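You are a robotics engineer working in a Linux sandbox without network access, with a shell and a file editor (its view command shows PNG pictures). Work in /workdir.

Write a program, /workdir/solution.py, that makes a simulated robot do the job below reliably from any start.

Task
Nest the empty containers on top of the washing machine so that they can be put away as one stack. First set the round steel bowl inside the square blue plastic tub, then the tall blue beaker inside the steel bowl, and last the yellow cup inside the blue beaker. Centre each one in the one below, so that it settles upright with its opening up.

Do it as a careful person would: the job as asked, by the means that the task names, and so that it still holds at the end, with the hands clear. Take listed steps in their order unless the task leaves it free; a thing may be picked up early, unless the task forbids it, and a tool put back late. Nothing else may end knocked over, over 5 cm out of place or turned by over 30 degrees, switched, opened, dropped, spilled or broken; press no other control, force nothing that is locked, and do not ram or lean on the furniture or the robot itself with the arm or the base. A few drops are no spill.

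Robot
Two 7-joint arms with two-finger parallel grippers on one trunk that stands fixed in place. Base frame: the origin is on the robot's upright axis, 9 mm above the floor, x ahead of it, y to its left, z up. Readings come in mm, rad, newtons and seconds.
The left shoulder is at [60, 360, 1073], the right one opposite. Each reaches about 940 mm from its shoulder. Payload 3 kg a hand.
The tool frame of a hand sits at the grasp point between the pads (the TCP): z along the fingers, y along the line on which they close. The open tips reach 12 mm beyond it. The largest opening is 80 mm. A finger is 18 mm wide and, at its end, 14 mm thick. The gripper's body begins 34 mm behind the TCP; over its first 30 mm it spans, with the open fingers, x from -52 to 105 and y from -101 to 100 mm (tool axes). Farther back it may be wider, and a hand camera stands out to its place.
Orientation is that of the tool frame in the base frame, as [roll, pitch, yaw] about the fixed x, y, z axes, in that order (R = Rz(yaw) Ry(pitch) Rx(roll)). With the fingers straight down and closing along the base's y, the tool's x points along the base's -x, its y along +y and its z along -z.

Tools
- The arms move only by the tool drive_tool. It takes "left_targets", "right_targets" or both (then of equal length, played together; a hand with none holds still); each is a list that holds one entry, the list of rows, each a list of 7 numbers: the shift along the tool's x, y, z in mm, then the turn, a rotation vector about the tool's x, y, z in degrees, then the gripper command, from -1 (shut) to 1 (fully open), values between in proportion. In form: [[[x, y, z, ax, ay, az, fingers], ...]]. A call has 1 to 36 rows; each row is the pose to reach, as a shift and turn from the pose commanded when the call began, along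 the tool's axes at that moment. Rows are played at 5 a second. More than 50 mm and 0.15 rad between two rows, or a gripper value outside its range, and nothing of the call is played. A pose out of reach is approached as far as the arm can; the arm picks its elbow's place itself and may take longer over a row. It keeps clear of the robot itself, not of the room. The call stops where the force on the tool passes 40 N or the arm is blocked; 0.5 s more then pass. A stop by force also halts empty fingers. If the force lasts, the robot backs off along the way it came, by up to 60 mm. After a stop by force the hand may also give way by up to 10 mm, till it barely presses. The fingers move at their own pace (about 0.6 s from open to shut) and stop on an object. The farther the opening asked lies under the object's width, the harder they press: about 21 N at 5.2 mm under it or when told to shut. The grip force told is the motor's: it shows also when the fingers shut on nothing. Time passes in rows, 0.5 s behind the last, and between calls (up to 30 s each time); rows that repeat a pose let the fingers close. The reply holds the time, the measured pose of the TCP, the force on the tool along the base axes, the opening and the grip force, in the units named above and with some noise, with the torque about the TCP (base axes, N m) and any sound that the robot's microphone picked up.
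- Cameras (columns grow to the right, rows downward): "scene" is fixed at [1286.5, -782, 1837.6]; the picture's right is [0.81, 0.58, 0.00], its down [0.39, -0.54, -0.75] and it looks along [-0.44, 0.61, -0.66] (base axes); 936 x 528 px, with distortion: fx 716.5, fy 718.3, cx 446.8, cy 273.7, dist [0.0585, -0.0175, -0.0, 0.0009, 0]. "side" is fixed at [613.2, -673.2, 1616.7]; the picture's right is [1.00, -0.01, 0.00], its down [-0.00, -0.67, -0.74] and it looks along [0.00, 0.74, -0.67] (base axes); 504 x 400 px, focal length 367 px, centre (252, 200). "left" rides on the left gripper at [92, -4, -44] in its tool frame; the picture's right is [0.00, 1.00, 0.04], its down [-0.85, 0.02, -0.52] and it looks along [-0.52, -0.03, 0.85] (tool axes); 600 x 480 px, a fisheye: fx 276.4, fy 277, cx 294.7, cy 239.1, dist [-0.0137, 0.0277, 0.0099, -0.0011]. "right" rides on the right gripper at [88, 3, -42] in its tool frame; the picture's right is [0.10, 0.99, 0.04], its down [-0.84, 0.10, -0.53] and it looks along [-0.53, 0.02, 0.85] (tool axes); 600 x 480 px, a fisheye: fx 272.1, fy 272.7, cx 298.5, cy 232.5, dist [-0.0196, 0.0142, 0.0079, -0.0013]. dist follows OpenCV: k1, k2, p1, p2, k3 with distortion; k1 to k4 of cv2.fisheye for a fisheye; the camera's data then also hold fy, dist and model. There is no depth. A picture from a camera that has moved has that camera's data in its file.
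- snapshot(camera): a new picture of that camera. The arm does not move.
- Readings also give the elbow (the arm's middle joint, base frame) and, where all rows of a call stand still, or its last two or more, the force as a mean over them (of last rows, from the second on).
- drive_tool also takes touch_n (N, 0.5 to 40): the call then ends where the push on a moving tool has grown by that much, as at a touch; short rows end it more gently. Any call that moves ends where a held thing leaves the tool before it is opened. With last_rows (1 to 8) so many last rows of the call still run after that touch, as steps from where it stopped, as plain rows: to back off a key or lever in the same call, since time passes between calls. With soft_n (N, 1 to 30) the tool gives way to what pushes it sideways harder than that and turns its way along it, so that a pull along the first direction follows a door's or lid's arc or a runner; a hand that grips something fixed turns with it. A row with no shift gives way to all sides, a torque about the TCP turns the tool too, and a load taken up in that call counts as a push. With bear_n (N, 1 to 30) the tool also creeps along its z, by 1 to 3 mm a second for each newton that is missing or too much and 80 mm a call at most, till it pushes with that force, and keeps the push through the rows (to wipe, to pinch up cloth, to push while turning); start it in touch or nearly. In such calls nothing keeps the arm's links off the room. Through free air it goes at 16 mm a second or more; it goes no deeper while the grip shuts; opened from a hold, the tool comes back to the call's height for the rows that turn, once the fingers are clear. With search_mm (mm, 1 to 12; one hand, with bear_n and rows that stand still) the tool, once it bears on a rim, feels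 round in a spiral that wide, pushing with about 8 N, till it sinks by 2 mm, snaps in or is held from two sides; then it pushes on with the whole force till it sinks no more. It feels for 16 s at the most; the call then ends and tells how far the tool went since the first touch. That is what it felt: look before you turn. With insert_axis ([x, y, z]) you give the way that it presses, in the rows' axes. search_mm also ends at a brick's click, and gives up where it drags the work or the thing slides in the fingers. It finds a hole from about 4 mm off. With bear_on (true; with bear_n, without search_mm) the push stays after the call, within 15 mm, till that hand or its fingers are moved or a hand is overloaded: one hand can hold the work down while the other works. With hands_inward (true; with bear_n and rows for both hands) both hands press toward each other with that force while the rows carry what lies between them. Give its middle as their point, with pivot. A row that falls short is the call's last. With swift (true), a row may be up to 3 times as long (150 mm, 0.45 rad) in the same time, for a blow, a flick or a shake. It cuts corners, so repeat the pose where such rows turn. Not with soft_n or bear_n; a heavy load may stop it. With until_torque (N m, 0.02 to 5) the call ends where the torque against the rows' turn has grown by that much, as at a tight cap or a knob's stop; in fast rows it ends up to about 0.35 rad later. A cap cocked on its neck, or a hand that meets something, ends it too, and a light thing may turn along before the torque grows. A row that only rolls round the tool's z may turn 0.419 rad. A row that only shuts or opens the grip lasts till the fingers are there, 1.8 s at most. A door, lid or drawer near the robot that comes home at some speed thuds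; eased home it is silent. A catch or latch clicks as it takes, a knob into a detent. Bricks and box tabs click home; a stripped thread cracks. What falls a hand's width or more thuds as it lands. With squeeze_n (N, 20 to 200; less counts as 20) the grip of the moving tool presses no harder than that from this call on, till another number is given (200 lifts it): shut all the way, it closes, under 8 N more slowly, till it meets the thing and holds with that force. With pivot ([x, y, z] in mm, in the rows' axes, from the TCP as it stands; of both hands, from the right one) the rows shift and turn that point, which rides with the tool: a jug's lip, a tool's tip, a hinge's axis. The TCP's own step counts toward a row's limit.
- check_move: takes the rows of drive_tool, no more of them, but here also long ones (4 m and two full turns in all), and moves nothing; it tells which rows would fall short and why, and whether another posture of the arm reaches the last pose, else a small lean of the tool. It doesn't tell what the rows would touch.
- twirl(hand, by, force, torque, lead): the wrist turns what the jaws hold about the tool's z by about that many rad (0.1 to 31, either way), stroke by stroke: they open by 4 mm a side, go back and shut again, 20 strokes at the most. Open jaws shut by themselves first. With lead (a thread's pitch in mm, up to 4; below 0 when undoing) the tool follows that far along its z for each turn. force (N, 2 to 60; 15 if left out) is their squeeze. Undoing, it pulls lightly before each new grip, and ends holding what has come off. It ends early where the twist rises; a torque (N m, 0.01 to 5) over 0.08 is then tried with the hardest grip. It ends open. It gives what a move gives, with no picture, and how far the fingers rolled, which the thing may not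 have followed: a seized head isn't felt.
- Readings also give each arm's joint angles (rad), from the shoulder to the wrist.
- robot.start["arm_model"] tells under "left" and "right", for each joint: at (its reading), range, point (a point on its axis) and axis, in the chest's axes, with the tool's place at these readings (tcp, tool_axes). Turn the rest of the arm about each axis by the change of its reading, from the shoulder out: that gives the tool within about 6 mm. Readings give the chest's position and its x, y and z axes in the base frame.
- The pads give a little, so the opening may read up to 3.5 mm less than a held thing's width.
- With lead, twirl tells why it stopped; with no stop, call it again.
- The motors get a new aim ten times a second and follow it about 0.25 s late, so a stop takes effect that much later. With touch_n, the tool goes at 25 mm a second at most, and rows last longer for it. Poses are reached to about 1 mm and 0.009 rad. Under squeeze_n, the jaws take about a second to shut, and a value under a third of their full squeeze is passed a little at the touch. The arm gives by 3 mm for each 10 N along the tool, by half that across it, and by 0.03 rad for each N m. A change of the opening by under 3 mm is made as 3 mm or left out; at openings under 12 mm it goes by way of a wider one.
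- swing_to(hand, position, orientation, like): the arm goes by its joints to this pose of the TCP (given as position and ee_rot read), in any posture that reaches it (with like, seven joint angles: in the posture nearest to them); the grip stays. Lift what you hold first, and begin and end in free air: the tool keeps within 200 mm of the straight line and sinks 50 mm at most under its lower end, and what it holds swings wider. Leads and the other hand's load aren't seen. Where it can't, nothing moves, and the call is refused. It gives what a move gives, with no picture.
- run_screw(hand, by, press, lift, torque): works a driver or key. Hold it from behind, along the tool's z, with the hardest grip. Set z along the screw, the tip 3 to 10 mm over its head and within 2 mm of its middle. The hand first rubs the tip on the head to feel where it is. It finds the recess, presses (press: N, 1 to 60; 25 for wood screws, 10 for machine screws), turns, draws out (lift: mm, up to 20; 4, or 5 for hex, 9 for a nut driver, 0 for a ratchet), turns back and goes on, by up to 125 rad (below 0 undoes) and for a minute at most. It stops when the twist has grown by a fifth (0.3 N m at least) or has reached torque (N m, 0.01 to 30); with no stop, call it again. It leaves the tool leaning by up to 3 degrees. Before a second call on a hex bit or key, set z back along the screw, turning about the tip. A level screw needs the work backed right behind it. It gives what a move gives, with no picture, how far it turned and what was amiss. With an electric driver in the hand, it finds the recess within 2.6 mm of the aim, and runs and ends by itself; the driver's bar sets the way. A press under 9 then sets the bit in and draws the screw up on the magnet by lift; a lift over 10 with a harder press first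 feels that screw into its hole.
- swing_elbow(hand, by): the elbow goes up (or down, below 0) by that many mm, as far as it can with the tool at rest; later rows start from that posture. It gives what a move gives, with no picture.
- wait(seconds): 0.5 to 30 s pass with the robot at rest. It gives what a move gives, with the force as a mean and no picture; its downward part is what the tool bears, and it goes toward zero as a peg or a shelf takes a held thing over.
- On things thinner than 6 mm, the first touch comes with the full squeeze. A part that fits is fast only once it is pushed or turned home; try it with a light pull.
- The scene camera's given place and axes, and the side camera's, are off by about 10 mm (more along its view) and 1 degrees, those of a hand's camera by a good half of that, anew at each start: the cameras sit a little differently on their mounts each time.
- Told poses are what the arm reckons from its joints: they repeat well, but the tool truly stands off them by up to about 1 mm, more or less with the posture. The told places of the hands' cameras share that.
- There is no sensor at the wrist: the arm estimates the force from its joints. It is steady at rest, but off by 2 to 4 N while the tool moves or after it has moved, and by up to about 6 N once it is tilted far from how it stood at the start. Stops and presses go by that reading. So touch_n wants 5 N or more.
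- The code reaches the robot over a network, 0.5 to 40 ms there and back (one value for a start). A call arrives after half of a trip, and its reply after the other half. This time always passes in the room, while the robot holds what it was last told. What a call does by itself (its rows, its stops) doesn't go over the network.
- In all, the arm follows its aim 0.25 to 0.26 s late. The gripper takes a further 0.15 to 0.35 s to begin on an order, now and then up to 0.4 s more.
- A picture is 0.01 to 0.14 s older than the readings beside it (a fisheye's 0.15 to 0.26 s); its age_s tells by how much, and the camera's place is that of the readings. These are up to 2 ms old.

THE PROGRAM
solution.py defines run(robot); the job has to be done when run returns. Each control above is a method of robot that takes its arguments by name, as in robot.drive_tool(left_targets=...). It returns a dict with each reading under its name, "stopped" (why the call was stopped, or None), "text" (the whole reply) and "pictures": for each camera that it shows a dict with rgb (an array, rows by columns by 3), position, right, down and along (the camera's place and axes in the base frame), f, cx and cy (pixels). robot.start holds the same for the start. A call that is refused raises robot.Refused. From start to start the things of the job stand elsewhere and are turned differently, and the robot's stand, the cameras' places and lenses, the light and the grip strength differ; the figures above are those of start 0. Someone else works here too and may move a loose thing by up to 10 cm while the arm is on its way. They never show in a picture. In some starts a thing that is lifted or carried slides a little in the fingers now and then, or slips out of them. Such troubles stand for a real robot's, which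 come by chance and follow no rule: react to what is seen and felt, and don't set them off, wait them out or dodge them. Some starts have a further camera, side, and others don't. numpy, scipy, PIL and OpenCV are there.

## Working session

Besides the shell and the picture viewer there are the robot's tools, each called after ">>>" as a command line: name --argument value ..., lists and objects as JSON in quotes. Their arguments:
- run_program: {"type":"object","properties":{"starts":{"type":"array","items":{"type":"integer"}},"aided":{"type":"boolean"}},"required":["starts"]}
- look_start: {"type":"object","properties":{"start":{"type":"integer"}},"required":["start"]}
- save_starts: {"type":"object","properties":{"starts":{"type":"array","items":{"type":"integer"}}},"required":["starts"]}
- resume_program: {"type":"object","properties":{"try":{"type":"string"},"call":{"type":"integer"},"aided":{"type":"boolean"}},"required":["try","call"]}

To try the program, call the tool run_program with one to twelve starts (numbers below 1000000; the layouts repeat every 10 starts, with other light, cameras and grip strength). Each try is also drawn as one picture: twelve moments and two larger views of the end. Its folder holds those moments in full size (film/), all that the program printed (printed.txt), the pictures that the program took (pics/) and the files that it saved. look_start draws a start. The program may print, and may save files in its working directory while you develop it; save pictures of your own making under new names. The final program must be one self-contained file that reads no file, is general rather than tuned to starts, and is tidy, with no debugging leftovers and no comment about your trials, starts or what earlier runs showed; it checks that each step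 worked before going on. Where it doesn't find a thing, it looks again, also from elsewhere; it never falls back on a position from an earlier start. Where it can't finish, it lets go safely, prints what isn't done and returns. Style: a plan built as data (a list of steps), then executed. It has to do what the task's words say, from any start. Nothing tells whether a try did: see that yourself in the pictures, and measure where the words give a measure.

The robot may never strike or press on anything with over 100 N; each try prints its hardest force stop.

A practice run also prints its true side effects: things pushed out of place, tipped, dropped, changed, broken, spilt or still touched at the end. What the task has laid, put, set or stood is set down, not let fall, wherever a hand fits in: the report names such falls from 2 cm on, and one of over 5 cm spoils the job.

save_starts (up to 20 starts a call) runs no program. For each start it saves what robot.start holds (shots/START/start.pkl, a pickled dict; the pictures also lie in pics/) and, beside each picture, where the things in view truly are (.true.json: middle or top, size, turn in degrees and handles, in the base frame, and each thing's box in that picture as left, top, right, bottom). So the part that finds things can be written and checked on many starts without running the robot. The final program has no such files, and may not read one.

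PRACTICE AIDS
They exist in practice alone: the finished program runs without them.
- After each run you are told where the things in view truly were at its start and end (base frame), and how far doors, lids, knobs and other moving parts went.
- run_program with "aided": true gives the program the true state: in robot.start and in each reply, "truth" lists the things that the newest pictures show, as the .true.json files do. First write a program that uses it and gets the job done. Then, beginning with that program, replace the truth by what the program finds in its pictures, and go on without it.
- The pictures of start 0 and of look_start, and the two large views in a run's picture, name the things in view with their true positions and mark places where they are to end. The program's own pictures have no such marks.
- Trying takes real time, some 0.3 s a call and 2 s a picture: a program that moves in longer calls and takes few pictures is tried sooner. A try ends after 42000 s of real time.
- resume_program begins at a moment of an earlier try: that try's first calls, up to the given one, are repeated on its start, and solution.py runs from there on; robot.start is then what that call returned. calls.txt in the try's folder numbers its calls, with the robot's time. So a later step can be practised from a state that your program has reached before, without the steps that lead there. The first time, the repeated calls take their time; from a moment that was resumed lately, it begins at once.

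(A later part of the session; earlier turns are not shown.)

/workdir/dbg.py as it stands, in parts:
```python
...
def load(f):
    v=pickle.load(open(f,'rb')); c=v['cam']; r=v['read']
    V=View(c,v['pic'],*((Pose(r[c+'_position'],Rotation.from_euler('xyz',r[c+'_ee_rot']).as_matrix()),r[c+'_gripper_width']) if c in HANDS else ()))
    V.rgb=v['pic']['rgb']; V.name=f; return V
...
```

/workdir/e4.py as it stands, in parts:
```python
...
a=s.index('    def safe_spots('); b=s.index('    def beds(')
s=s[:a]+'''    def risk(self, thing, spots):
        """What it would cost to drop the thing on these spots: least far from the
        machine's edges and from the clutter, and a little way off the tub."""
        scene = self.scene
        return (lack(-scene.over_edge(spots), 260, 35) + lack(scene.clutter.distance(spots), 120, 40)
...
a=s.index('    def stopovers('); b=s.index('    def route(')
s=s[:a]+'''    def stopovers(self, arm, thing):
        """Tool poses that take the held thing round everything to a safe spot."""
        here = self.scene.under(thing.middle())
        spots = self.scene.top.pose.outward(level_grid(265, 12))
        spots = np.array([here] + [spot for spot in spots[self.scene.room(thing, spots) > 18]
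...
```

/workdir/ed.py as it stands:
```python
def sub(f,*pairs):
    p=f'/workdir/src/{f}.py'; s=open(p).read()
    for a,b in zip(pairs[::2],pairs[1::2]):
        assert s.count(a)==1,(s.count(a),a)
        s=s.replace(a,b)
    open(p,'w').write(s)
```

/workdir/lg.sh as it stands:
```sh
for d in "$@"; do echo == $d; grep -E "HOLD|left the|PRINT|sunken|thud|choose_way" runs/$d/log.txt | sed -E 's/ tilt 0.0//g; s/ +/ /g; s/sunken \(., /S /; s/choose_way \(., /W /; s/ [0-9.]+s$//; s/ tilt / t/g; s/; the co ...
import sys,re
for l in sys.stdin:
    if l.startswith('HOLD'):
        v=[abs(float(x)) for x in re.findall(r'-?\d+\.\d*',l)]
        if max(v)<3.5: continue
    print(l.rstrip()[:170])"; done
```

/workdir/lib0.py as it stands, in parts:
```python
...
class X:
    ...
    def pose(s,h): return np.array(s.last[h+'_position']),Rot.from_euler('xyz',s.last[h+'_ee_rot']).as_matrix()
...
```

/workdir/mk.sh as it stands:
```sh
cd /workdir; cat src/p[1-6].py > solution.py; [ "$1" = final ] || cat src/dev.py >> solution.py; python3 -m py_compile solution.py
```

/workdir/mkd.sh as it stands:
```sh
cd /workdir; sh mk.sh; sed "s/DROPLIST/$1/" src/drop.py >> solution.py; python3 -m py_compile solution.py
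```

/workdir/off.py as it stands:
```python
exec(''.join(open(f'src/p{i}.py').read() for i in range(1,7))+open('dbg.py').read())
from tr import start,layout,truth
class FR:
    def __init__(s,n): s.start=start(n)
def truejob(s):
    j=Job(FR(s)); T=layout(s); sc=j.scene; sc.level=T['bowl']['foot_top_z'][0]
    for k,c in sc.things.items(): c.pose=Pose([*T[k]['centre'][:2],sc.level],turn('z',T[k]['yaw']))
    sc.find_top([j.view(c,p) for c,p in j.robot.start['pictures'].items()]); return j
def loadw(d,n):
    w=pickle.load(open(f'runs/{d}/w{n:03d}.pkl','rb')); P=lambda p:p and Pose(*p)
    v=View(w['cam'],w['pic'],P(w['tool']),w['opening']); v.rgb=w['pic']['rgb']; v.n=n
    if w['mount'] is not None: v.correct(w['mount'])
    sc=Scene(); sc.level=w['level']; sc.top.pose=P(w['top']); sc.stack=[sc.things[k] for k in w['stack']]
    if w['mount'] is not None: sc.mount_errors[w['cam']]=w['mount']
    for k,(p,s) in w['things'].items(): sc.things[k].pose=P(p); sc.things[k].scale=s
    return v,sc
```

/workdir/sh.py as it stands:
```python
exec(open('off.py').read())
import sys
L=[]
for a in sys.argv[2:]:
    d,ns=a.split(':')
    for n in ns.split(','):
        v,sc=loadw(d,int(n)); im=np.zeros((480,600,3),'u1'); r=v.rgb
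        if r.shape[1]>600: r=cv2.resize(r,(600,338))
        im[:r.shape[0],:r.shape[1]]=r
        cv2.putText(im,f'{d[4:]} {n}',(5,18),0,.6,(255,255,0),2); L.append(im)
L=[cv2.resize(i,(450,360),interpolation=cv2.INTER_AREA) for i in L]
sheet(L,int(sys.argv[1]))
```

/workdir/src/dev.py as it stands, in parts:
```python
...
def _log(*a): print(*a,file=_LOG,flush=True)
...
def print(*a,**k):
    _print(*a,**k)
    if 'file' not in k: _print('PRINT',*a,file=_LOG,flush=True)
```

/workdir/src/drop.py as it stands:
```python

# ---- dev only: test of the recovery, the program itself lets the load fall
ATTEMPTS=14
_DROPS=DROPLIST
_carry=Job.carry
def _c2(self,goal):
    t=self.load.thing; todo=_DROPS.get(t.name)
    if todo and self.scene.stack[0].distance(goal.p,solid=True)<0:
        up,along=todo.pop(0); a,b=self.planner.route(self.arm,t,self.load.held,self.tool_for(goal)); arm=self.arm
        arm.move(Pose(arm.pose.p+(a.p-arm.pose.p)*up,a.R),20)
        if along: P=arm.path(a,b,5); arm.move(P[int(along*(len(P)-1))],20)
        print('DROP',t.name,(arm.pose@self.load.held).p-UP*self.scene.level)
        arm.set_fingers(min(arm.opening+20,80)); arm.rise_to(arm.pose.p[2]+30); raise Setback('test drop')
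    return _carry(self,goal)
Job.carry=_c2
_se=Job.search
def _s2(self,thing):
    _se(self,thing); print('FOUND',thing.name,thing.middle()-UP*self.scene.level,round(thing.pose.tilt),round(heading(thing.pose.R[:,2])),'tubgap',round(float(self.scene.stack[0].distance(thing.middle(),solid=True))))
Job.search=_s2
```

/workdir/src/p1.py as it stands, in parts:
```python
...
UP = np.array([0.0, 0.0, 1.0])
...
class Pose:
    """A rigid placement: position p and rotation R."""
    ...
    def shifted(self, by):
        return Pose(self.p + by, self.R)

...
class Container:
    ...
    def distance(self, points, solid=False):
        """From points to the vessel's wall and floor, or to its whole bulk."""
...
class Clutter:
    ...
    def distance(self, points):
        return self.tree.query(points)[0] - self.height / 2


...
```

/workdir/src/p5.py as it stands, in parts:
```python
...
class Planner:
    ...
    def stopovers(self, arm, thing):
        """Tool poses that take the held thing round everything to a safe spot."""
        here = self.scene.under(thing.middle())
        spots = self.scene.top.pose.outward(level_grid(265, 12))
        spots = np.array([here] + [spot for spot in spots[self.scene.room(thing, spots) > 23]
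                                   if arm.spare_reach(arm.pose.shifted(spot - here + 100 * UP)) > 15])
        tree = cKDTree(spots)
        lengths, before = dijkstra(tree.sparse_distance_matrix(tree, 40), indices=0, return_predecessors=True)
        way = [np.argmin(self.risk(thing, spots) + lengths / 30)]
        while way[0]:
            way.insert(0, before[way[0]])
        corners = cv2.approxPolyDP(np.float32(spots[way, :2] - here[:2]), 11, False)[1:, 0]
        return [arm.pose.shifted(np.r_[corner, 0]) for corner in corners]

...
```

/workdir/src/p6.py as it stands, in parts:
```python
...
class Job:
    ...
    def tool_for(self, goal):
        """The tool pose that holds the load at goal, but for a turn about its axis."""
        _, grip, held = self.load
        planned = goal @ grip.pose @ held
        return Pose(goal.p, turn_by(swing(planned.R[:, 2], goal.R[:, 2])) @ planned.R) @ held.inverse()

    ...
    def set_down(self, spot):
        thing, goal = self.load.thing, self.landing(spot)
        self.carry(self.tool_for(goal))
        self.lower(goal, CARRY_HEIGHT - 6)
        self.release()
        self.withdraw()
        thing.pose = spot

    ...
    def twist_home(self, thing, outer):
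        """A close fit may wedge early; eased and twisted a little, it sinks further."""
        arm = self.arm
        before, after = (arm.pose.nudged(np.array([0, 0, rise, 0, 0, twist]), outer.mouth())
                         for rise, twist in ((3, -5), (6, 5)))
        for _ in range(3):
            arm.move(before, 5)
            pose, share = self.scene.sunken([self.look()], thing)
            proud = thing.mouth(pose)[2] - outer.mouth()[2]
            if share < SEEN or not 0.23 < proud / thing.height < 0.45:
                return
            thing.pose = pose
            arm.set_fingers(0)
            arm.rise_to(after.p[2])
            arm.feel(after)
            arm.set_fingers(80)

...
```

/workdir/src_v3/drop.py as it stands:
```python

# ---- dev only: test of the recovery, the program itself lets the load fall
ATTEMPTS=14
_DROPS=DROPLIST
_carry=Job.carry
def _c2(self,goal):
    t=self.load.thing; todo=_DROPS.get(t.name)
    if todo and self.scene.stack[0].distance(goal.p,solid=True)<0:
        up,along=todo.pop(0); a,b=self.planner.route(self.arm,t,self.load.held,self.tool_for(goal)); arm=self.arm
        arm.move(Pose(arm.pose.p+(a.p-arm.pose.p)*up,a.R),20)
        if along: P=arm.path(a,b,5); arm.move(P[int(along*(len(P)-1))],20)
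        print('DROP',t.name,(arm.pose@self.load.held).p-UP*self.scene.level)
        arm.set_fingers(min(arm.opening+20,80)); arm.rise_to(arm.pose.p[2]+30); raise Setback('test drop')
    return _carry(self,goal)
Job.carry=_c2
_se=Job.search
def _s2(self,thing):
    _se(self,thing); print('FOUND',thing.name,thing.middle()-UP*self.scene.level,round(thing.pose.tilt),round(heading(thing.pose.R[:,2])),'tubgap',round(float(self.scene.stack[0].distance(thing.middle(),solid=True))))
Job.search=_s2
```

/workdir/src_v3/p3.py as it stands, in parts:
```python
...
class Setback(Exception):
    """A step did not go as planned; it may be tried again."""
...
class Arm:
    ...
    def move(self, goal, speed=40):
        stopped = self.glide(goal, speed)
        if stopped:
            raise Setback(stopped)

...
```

>>> run_program --starts '[16,8,22,23,24,25]'

```text
start 16: the program ran to its end; ended at 296 s after 146 calls; force stops 0; side effects: none; picture: runs/015_start16/film.png
truly, at the start (base frame, mm): steel bowl middle [836.0, -156.0, 878.0], turned -165.0 degrees; dryer cup top [746.0, 110.0, 854.0], turned -121.0 degrees; tooth mug middle [717.0, 296.0, 897.0], turned -148.0 degrees; soda bowl top [836.0, -156.0, 854.0], turned -165.0 degrees; rinsing cup middle [591.0, 22.0, 887.0], turned -132.0 degrees; tooth mug top [717.0, 296.0, 855.0], turned -148.0 degrees; toothpaste tube middle [616.0, 648.0, 1361.0], turned -46.0 degrees; basin tap lever middle [555.0, 756.0, 993.0], turned to -0.0 degrees (shut 0.0, open 22.0); dryer water tank middle [746.0, 110.0, 885.0], turned -121.0 degrees
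truly, at the end (base frame, mm): steel bowl middle [741.0, 127.0, 882.0], turned -169.0 degrees; dryer cup top [739.0, 128.0, 854.0], turned -122.0 degrees; tooth mug middle [741.0, 128.0, 905.0], turned -98.0 degrees; soda bowl top [741.0, 127.0, 858.0], turned -169.0 degrees; rinsing cup middle [741.0, 128.0, 930.0], turned -92.0 degrees; tooth mug top [741.0, 128.0, 863.0], turned -98.0 degrees; toothpaste tube middle [616.0, 648.0, 1361.0], turned -46.0 degrees; basin tap lever middle [555.0, 756.0, 993.0], turned to -0.0 degrees (shut 0.0, open 22.0); basin plug middle [632.0, 719.0, 860.0], turned -66.0 degrees
truly, parts that move: basin tap lever turns from 0 (shut) to 22 (open) degrees: -0 at the start, -0 to -0 on the way, -0 at the end
bowl: stopped in row 9 (right hand): the held thing left the tool; the commanded pose is now the measured one

start 8: the program ran to its end; ended at 268 s after 128 calls; force stops 0; side effects: none; picture: runs/015_start8/film.png
truly, at the start (base frame, mm): steel bowl middle [852.0, -101.0, 875.0], turned -118.0 degrees; dryer cup top [663.0, 111.0, 851.0], turned -42.0 degrees; tooth mug middle [599.0, 267.0, 895.0], turned 100.0 degrees; soda bowl top [852.0, -101.0, 851.0], turned -118.0 degrees; rinsing cup middle [485.0, 180.0, 885.0], turned -153.0 degrees; tooth mug top [599.0, 267.0, 852.0], turned 100.0 degrees; toothpaste tube middle [609.0, 662.0, 1358.0], turned -43.0 degrees
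truly, at the end (base frame, mm): steel bowl middle [664.0, 113.0, 879.0], turned -74.0 degrees; tooth mug middle [666.0, 113.0, 903.0], turned 118.0 degrees; soda bowl top [664.0, 113.0, 855.0], turned -74.0 degrees; rinsing cup middle [666.0, 113.0, 927.0], turned -128.0 degrees; tooth mug top [666.0, 113.0, 860.0], turned 118.0 degrees; toothpaste tube middle [609.0, 662.0, 1358.0], turned -43.0 degrees; basin tap lever middle [543.0, 767.0, 990.0], turned to -0.0 degrees (shut 0.0, open 22.0); basin plug middle [593.0, 709.0, 858.0], turned -6.0 degrees
truly, parts that move: basin tap lever turns from 0 (shut) to 22 (open) degrees: -0 at the start, -0 to -0 on the way, -0 at the end; washing machine programme dial turns from 0 (shut) to 240 (open) degrees: -0 at the start, -0 to -0 on the way, -0 at the end; washing machine detergent drawer slides from 0 (shut) to 240 (open) mm: 0 at the start, 0 to 0 on the way, 0 at the end; washing machine start button slides from 0 (shut) to 3 (open) mm: -0 at the start, -0 to -0 on the way, -0 at the end; sensor soap dispenser power button slides from 0 (shut) to 3 (open) mm: -0 at the start, -0 to -0 on the way, -0 at the end; washer water valve turns from -90 (shut) to 0 (open) degrees: 0 at the start, 0 to 0 on the way, 0 at the end

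start 22: the program ran to its end; ended at 289 s after 139 calls; force stops 0; side effects: none; picture: runs/015_start22/film.png
truly, at the start (base frame, mm): steel bowl middle [905.0, -259.0, 873.0], turned 41.0 degrees; dryer cup top [760.0, 9.0, 849.0], turned -141.0 degrees; tooth mug middle [809.0, 260.0, 893.0], turned 37.0 degrees; soda bowl top [905.0, -259.0, 849.0], turned 41.0 degrees; rinsing cup middle [655.0, -72.0, 883.0], turned -130.0 degrees; tooth mug top [809.0, 260.0, 850.0], turned 37.0 degrees; toothpaste tube middle [700.0, 567.0, 1356.0], turned -48.0 degrees; serum pump bottle middle [655.0, 612.0, 1319.0], turned -51.0 degrees; serum pump bottle pump middle [652.0, 610.0, 1385.0], slid to -0.0 (shut 0.0, open 12.0); lip balm jar lid middle [608.0, 665.0, 1303.0], turned -52.0 degrees; basin tap lever middle [642.0, 678.0, 988.0], turned to -0.0 degrees (shut 0.0, open 22.0); dryer water tank middle [760.0, 9.0, 880.0], turned -141.0 degrees; washing machine programme dial middle [627.0, -163.0, 757.0], turned to -0.0 degrees (shut 0.0, open 240.0); basin plug middle [762.0, 566.0, 855.0], turned 8.0 degrees; washing machine plug middle [1050.0, 340.0, 1055.0], turned -49.0 degrees
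truly, at the end (base frame, mm): steel bowl middle [764.0, 9.0, 877.0], turned 43.0 degrees; dryer cup top [760.0, 9.0, 849.0], turned -141.0 degrees; tooth mug middle [767.0, 8.0, 901.0], turned 43.0 degrees; soda bowl top [764.0, 9.0, 853.0], turned 43.0 degrees; rinsing cup middle [766.0, 8.0, 925.0], turned -136.0 degrees; tooth mug top [767.0, 8.0, 858.0], turned 43.0 degrees; lip balm jar lid middle [608.0, 665.0, 1303.0], turned -52.0 degrees; serum pump bottle middle [655.0, 612.0, 1319.0], turned -51.0 degrees; basin tap lever middle [642.0, 678.0, 988.0], turned to -0.0 degrees (shut 0.0, open 22.0); toothpaste tube middle [700.0, 567.0, 1356.0], turned -48.0 degrees; serum pump bottle pump middle [652.0, 610.0, 1385.0], slid to -0.0 (shut 0.0, open 12.0); cough syrup bottle middle [499.0, 789.0, 1327.0], turned -29.0 degrees; baby oil bottle middle [466.0, 819.0, 1316.0], turned -34.0 degrees; right shower door middle [253.0, 862.0, 1172.0], turned to 26.6 degrees (shut 0.0, open 36.0); cleaning cloth middle [554.0, 773.0, 858.0], its own corners [[455.0, 727.0, 818.0], [490.0, 800.0, 845.0], [673.0, 786.0, 857.0], [546.0, 730.0, 870.0]], 23% lying open
truly, parts that move: serum pump bottle pump slides from 0 (shut) to 12 (open) mm: -0 at the start, -0 to -0 on the way, -0 at the end; basin tap lever turns from 0 (shut) to 22 (open) degrees: -0 at the start, -0 to -0 on the way, -0 at the end; washing machine programme dial turns from 0 (shut) to 240 (open) degrees: -0 at the start, -0 to -0 on the way, -0 at the end; right shower door turns from 0 (shut) to 36 (open) degrees: 26.6 at the start, 26.6 to 26.6 on the way, 26.6 at the end; washing machine detergent drawer slides from 0 (shut) to 240 (open) mm: 0 at the start, 0 to 0 on the way, 0 at the end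; washing machine start button slides from 0 (shut) to 3 (open) mm: -0 at the start, -0 to -0 on the way, -0 at the end; sensor soap dispenser power button slides from 0 (shut) to 3 (open) mm: -0 at the start, -0 to -0 on the way, -0 at the end; washer water valve turns from -90 (shut) to 0 (open) degrees: 0 at the start, 0 to 0 on the way, 0 at the end
cup: it is not where it was let go

start 23: the program ran to its end; ended at 243 s after 121 calls; force stops 0; side effects: none; picture: runs/015_start23/film.png
truly, at the start (base frame, mm): steel bowl middle [869.0, -106.0, 884.0], turned 2.0 degrees; dryer cup top [717.0, 88.0, 860.0], turned 156.0 degrees; tooth mug middle [832.0, 328.0, 904.0], turned -124.0 degrees; soda bowl top [869.0, -106.0, 860.0], turned 2.0 degrees; rinsing cup middle [548.0, 273.0, 894.0], turned -145.0 degrees; tooth mug top [832.0, 328.0, 861.0], turned -124.0 degrees; toothpaste tube middle [590.0, 646.0, 1367.0], turned -43.0 degrees; dryer water tank middle [717.0, 88.0, 891.0], turned 156.0 degrees; washing machine plug middle [958.0, 448.0, 1066.0], turned -44.0 degrees; washing machine programme dial middle [577.0, -88.0, 768.0], turned to -0.0 degrees (shut 0.0, open 240.0)
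truly, at the end (base frame, mm): steel bowl middle [718.0, 88.0, 888.0], turned 43.0 degrees; tooth mug middle [720.0, 87.0, 912.0], turned -125.0 degrees; rinsing cup middle [720.0, 87.0, 936.0], turned -127.0 degrees; toothpaste tube middle [590.0, 646.0, 1367.0], turned -43.0 degrees; basin tap lever middle [523.0, 752.0, 1000.0], turned to -0.0 degrees (shut 0.0, open 22.0); basin plug middle [607.0, 676.0, 867.0], turned -9.0 degrees
truly, parts that move: washing machine programme dial turns from 0 (shut) to 240 (open) degrees: -0 at the start, -0 to -0 on the way, -0 at the end; basin tap lever turns from 0 (shut) to 22 (open) degrees: -0 at the start, -0 to -0 on the way, -0 at the end; sensor soap dispenser power button slides from 0 (shut) to 3 (open) mm: -0 at the start, -0 to -0 on the way, -0 at the end; washing machine detergent drawer slides from 0 (shut) to 240 (open) mm: 0 at the start, 0 to 0 on the way, 0 at the end; washing machine start button slides from 0 (shut) to 3 (open) mm: -0 at the start, -0 to -0 on the way, -0 at the end; washer water valve turns from -90 (shut) to 0 (open) degrees: 0 at the start, 0 to 0 on the way, 0 at the end

start 24: the program ran to its end; ended at 243 s after 124 calls; force stops 0; side effects: none; picture: runs/015_start24/film.png
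truly, at the start (base frame, mm): steel bowl middle [578.0, 414.0, 874.0], turned 102.0 degrees; dryer cup top [557.0, 638.0, 850.0], turned -16.0 degrees; tooth mug middle [472.0, 846.0, 893.0], turned 173.0 degrees; soda bowl top [578.0, 414.0, 850.0], turned 102.0 degrees; rinsing cup middle [373.0, 487.0, 883.0], turned 20.0 degrees; tooth mug top [472.0, 846.0, 851.0], turned 173.0 degrees; dryer water tank middle [557.0, 638.0, 881.0], turned -16.0 degrees
truly, at the end (base frame, mm): steel bowl middle [558.0, 640.0, 878.0], turned 132.0 degrees; dryer cup top [558.0, 638.0, 850.0], turned -16.0 degrees; tooth mug middle [560.0, 640.0, 901.0], turned 146.0 degrees; soda bowl top [558.0, 640.0, 854.0], turned 132.0 degrees; rinsing cup middle [560.0, 640.0, 926.0], turned 33.0 degrees; tooth mug top [560.0, 640.0, 859.0], turned 146.0 degrees; dryer water tank middle [558.0, 638.0, 881.0], turned -16.0 degrees; washing machine plug middle [479.0, 984.0, 1056.0], turned -7.0 degrees; laundry capsule middle [557.0, 836.0, 855.0], turned 56.0 degrees
truly, parts that move: sensor soap dispenser power button slides from 0 (shut) to 3 (open) mm: -0 at the start, -0 to -0 on the way, -0 at the end; washer water valve turns from -90 (shut) to 0 (open) degrees: 0 at the start, 0 to 0 on the way, 0 at the end; washing machine programme dial turns from 0 (shut) to 240 (open) degrees: -0 at the start, -0 to -0 on the way, -0 at the end; washing machine detergent drawer slides from 0 (shut) to 240 (open) mm: 0 at the start, 0 to 0 on the way, 0 at the end; washing machine start button slides from 0 (shut) to 3 (open) mm: -0 at the start, -0 to -0 on the way, -0 at the end
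cup: stopped in row 6 (left hand): the held thing left the tool; the commanded pose is now the measured one

start 25: the program ran to its end; ended at 203 s after 101 calls; force stops 0; side effects: none; picture: runs/015_start25/film.png
truly, at the start (base frame, mm): steel bowl middle [765.0, -159.0, 871.0], turned 30.0 degrees; dryer cup top [856.0, 134.0, 847.0], turned 12.0 degrees; tooth mug middle [686.0, 82.0, 890.0], turned -112.0 degrees; soda bowl top [765.0, -159.0, 847.0], turned 30.0 degrees; rinsing cup middle [568.0, 4.0, 880.0], turned 24.0 degrees; tooth mug top [686.0, 82.0, 848.0], turned -112.0 degrees; washing machine programme dial middle [598.0, -132.0, 755.0], turned to -0.0 degrees (shut 0.0, open 240.0)
truly, at the end (base frame, mm): steel bowl middle [858.0, 134.0, 875.0], turned 41.0 degrees; dryer cup top [856.0, 134.0, 847.0], turned 12.0 degrees; tooth mug middle [860.0, 134.0, 898.0], turned -104.0 degrees; soda bowl top [858.0, 134.0, 851.0], turned 41.0 degrees; rinsing cup middle [860.0, 133.0, 923.0], turned 39.0 degrees; tooth mug top [860.0, 134.0, 856.0], turned -104.0 degrees; basin tap lever middle [635.0, 708.0, 986.0], turned to -0.0 degrees (shut 0.0, open 22.0)
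truly, parts that move: washing machine programme dial turns from 0 (shut) to 240 (open) degrees: -0 at the start, -0 to -0 on the way, -0 at the end; washing machine detergent drawer slides from 0 (shut) to 240 (open) mm: 0 at the start, 0 to 0 on the way, 0 at the end; washer water valve turns from -90 (shut) to 0 (open) degrees: 0 at the start, 0 to 0 on the way, 0 at the end; washing machine start button slides from 0 (shut) to 3 (open) mm: -0 at the start, -0 to -0 on the way, -0 at the end; sensor soap dispenser power button slides from 0 (shut) to 3 (open) mm: -0 at the start, -0 to -0 on the way, -0 at the end; basin tap lever turns from 0 (shut) to 22 (open) degrees: -0 at the start, -0 to -0 on the way, -0 at the end
```

```bash
cd /workdir && sh lg.sh 015_start{16,8,22,23,24,25} | grep -v " W "; grep -B4 -A1 "left the tool" runs/015_start{16,24}/log.txt | grep -E "[:-]t[0-9]" | cut -c18-200; grep -E "tub, " runs/015_start16/log.txt | cut -c1-150 | sed -n 7,16p
```

```text
== 015_start16
t87.7 right n9 at [ 758.5 -48.7 1001.4] tw 45 lean 16 w 0.0 F [-0.8 0.6 -1.1] stopped in row 9 (right hand): the held thing left the tool
PRINT bowl: stopped in row 9 (right hand): the held thing left the tool
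 S (v24, v25), bowl) -> (P[740.7 128.6 852.4], 0.72)
 S (v38, v39), beaker) -> (P[741.2 127.3 857.1], 0.79)
 S (v48), cup) -> (P[738.5 128.9 895.7], 0.76)
 S (v49), cup) -> (P[738.1 129. 896. ], 0.76)
 S (v50), cup) -> (P[737.7 128.3 895.6], 0.83)
 S (v51, v52), cup) -> (P[740.6 127.5 892.7], 0.84)
== 015_start8
HOLD bowl v13 [ 5.7 -1.3 4.3] [-0.3 -1.6 -0.5]
 S (v18, v19), bowl) -> (P[663.1 112.7 848.7], 0.76)
 S (v33, v34), beaker) -> (P[663.1 111.3 855.5], 0.90)
 S (v44), cup) -> (P[660. 112.1 893.5], 0.75)
 S (v45), cup) -> (P[660.7 112.9 893.6], 0.76)
 S (v46), cup) -> (P[661.8 113.2 893.8], 0.75)
 S (v47, v48), cup) -> (P[665.5 112.5 890.4], 0.89)
== 015_start22
 S (v17, v18), bowl) -> (P[765.5 9.7 847.5], 0.85)
 S (v31, v32), beaker) -> (P[764.4 7.9 853.3], 0.79)
 S (v45), cup) -> (P[755.8 13.2 890.8], 0.69)
 S (v46), cup) -> (P[755.1 15.1 892.1], 0.82)
 S (v47), cup) -> (P[755.1 17.1 892.4], 0.83)
 S (v48, v49), cup) -> (P[755.8 13.4 885.2], 0.40)
PRINT cup: it is not where it was let go
== 015_start23
HOLD bowl v13 [-5.4 -1.2 -0.3] [ 1.6 1.9 -0.5]
 S (v17, v18), bowl) -> (P[718.5 87.5 859.8], 0.78)
 S (v31, v32), beaker) -> (P[718.3 87.2 863.1], 0.76)
 S (v41), cup) -> (P[714.6 89.2 908.7], 0.71)
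 S (v42), cup) -> (P[714.4 88.6 901.4], 0.86)
 S (v43), cup) -> (P[714.7 88.3 901.1], 0.79)
 S (v44, v45), cup) -> (P[719.6 86.9 896.6], 0.87)
== 015_start24
 S (v17, v18), bowl) -> (P[558.7 639. 849.8], 0.67)
 S (v26, v27), beaker) -> (P[559.4 640. 854.8], 0.90)
t169.8 left n6 at [412.2 544.9 934.2] tw 4 lean 0 w 49.0 F [-0.4 0.9 0.4] stopped in row 6 (left hand): the held thing left the tool
PRINT cup: stopped in row 6 (left hand): the held thing left the tool
 S (v44), cup) -> (P[558. 638.9 900.2], 0.85)
 S (v45), cup) -> (P[556.6 638.2 891.4], 0.77)
 S (v46, v47), cup) -> (P[560. 639.6 888.4], 0.91)
== 015_start25
 S (v17, v18), bowl) -> (P[858.2 134. 846.3], 0.81)
 S (v26, v27), beaker) -> (P[859.1 132.7 851.1], 0.86)
 S (v36), cup) -> (P[859.2 133.2 891.8], 0.96)
 S (v37), cup) -> (P[859.6 133.3 885.9], 0.81)
 S (v38, v39), cup) -> (P[859. 132.7 886.5], 0.76)
log.txt-t85.6 right n2  at [757.8 -47.8 900.7] tw 45 lean 16 w 5.3 F [-1.9 -0.6  2.5] 
log.txt:t87.7 right n9  at [ 758.5  -48.7 1001.4] tw 45 lean 16 w 0.0 F [-0.8  0.6 -1.1] stopped in row 9 (right hand): the held thing left the tool; the commanded pose is now the mea
log.txt-t88.6 right n2  at [ 758.6  -48.7 1001.6] tw 46 lean 16 w 0.0 F [-1.   0.8 -1. ] 
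log.txt:t169.8 left n6  at [412.2 544.9 934.2] tw 4 lean 0 w 49.0 F [-0.4  0.9  0.4] stopped in row 6 (left hand): the held thing left the tool; the commanded pose is now the measured
log.txt-t171.2 left n2  at [412.4 544.9 934.3] tw 4 lean 0 w 0.0 F [-0.6  0.9  0.4] 
   fit ((v16), tub, P[737.9 123.  849.5] tilt 0.0) -> (P[739.4 128.1 850. ] tilt 0.0, 0.99) 0.0s
   fit ((v23), tub, P[739.4 128.1 850. ] tilt 0.0) -> (P[739.8 128.1 850.1] tilt 0.0, 0.97) 0.0s
   fit ((v25), tub, P[737.9 128.1 850. ] tilt 0.0) -> (P[738.7 128.  849.7] tilt 0.0, 0.95) 0.0s
   fit ((v26), tub, P[739.4 123.6 850. ] tilt 0.0) -> (P[741.6 124.7 844.6] tilt 0.0, 0.93) 0.0s
   fit ((v27), tub, P[734.9 123.6 850. ] tilt 0.0) -> (P[742.7 125.  843.4] tilt 0.0, 0.92) 0.0s
   fit ((v28), tub, P[739.4 123.6 850. ] tilt 0.0) -> (P[741.8 123.1 844.8] tilt 0.0, 0.81) 0.0s
   fit ((v29), tub, P[739.4 123.6 850. ] tilt 0.0) -> (P[738.6 120.5 843.2] tilt 0.0, 0.89) 0.0s
   fit ((v30), tub, P[739.4 128.1 850. ] tilt 0.0) -> (P[735.3 127.2 839.2] tilt 0.0, 0.71) 0.0s
   fit ((v35), tub, P[738.8 128.4 849.5] tilt 0.0) -> (P[737.8 126.6 849.5] tilt 0.0, 0.93) 0.0s
   fit ((v37), tub, P[737.3 126.9 849.5] tilt 0.0) -> (P[738.4 127.7 849.7] tilt 0.0, 0.98) 0.0s
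```

```bash
cd /workdir && sed -n '/VIEW 43/,/VIEW 50/p' runs/015_start22/log.txt | grep -vE "fit \(\(v4[5-9]" | sed -E 's/ +/ /g' | cut -c1-150; python3 sh.py 3 015_start22:44,45,46,47,48,49
```

```text
VIEW 43 left
 fit ((v43), cup, P[852.8 118.6 979.5] tilt 0.4) -> (P[852.8 118.3 979.5] tilt 0.5, 0.89) 0.0s
HOLD cup v43 [ 0. -0.3 -0. ] [ 0. -0.1 -0. ]
 route () -> (P[ 853.4 118.1 1041.4] tilt 164.1, P[ 765. 7.1 1041.3] tilt 164.4) 0.1s
t214.9 left n12 at [ 765.7 6.2 1041.7] tw 1 lean 15 w 57.6 F [ 1.7 -2.1 -0.4] 
VIEW 44 left
 fit ((v44), cup, P[764.7 6.9 979.7] tilt 0.2) -> (P[765.2 6.9 979.6] tilt 1.6, 0.86) 0.0s
HOLD cup v44 [-0.4 0.2 0.3] [ 0.1 -1.7 -0. ]
 fit ((v44), tub, P[759.4 9.1 845.2] tilt 0.0) -> (P[760.7 9.5 845.3] tilt 0.0, 0.93) 0.0s
 fit ((v44), beaker, P[764.4 7.9 853.3] tilt 0.0) -> (P[763.9 8. 853.3] tilt 0.0, 0.80) 0.0s
t216.5 left n5 at [ 766.2 6.3 1018.2] tw 1 lean 14 w 57.6 F [ 1.7 -0.2 0. ] 
t220.2 left n16 {'touch_n': 6} at [766.4 6.4 967.7] tw 0 lean 14 w 57.6 F [ 0.5 -0.3 0.2] 
t222.4 left n18 {'touch_n': 6} at [766.7 6.4 962.5] tw 0 lean 14 w 57.4 F [-0.2 -0.5 1.6] stopped in row 8 (left hand): the force on the tool changed 
t223.7 left n2 at [766.7 6.4 962.5] tw 0 lean 14 w 79.5 F [ 0. -0.8 0.8] 
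t225.0 left n4 at [766.1 5.8 965. ] tw -4 lean 14 w 79.5 F [0. 0.2 1. ] 
VIEW 45 left
 sunken (., (v45), cup) -> (P[755.8 13.2 890.8] tilt 0.0, 0.69) 0.1s
t227.0 left n2 at [766.1 5.8 965. ] tw -4 lean 14 w 58.2 F [-0.1 0.5 1.1] 
t228.2 left n3 at [765.8 5.9 968.2] tw -4 lean 14 w 58.2 F [ 0.5 0.4 -0.5] 
t229.7 left n5 {'touch_n': 6} at [767.5 7.1 968.9] tw 5 lean 14 w 58.2 F [ 0.2 -0.6 -0.5] 
t231.0 left n2 at [767.5 7. 968.9] tw 5 lean 14 w 80.0 F [ 0. -0.5 0.7] 
t232.5 left n5 at [765.6 6.1 966.1] tw -5 lean 14 w 80.0 F [ 1.2 -0.6 -0.7] 
VIEW 46 left
 sunken (., (v46), cup) -> (P[755.1 15.1 892.1] tilt 0.0, 0.82) 0.1s
t234.5 left n2 at [765.6 5.9 965.2] tw -5 lean 14 w 58.7 F [ 1.4 -0.6 -0.8] 
t235.6 left n3 at [765.8 5.7 967.8] tw -5 lean 14 w 58.7 F [ 0.7 -0.5 -1.8] 
t237.1 left n5 {'touch_n': 6} at [767.1 7. 969.7] tw 5 lean 14 w 58.7 F [ 1.5 0.5 -0.2] 
t238.5 left n2 at [767.1 7. 969.6] tw 5 lean 14 w 79.7 F [1.4 0.6 0.2] 
t240.0 left n5 at [766.9 6.5 965.5] tw -5 lean 14 w 79.7 F [1.9 0.9 1.4] 
VIEW 47 left
 sunken (., (v47), cup) -> (P[755.1 17.1 892.4] tilt 0.0, 0.83) 0.1s
t242.0 left n2 at [766.8 6.3 965.6] tw -5 lean 14 w 57.4 F [1.8 0.9 1.2] 
t243.1 left n3 at [766.5 6.1 968.3] tw -5 lean 14 w 57.4 F [ 2.1 0.1 -0.1] 
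t244.6 left n5 {'touch_n': 6} at [767. 6.3 968.2] tw 5 lean 14 w 57.4 F [ 0.3 0.9 -0.8] 
t246.0 left n2 at [767. 6.3 968.3] tw 5 lean 14 w 80.0 F [0.3 0.8 0.1] 
t247.7 left n6 at [761.4 8.6 992.6] tw 5 lean 14 w 80.0 F [ 0.5 -0.5 -0.1] 
t249.2 left n5 at [ 761.4 9. 1053.1] tw 5 lean 14 w 80.0 F [0.1 0.1 0.2] 
VIEW 48 left
t253.4 left n18 at [ 727.9 28.9 1069.1] tw -64 lean 0 w 80.0 F [ 1.7 -0.2 0.1] 
VIEW 49 left
 sunken (., (v48, v49), cup) -> (P[755.8 13.4 885.2] tilt 0.0, 0.40) 0.4s
PRINT cup: it is not where it was let go
t254.7 left n2 at [ 727.9 28.8 1069.1] tw -64 lean 0 w 80.0 F [ 1.4 -0.2 -0.1] 
t258.2 left n15 at [ 716.4 30.2 1078. ] tw 10 lean 6 w 80.0 F [ 0.6 0. -0.1] 
t261.7 left n15 at [ 707.2 33.5 1084.6] tw 72 lean 12 w 80.0 F [ 1.4 -0.6 0.3] 
VIEW 50 left
```

View /workdir/pics/a.png

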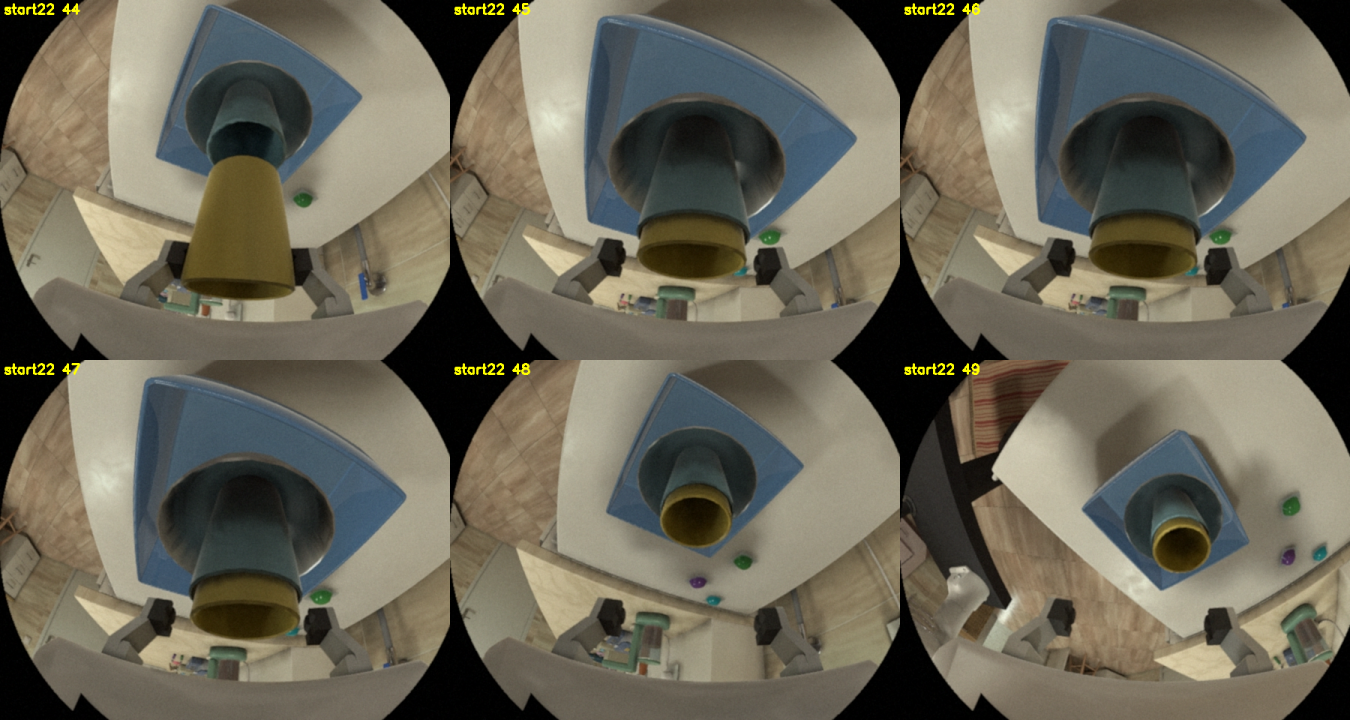

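```bash
cd /workdir && cat > e6.py <<'EOF'
from ed import sub
sub('p6','''not 0.23 < proud / thing.height < 0.45:
                return
            thing.pose = pose
''','''not 0.25 < proud / thing.height < 0.45:
                return
''')
sub('p5','lengths / 30','lengths / 40')
sub('drop','''    if todo and self.scene.stack[0].distance(goal.p,solid=True)<0:''','''    if todo and self.scene.stack[0].distance((goal@self.load.held).p,solid=True)<0:''','self.tool_for(goal))','goal)',
"arm.move(Pose(arm.pose.p+(a.p-arm.pose.p)*up,a.R),20)","arm.move(Pose(arm.pose.p+(a.p-arm.pose.p)*up-20*UP,a.R),20); a,b=a.shifted(-20*UP),b.shifted(-20*UP)",
"        print('DROP'","        _log('PRINT DROP'","raise Setback('test drop')","raise Setback('test')")
EOF
python3 e6.py && cp -r src src_v4 && sh mkd.sh "{'bowl':[(1,.5)],'beaker':[(1,0),(1,.45),(1,.75)],'cup':[(1,0),(1,.5),(1,.8)]}"
```

```text
(no output)
```

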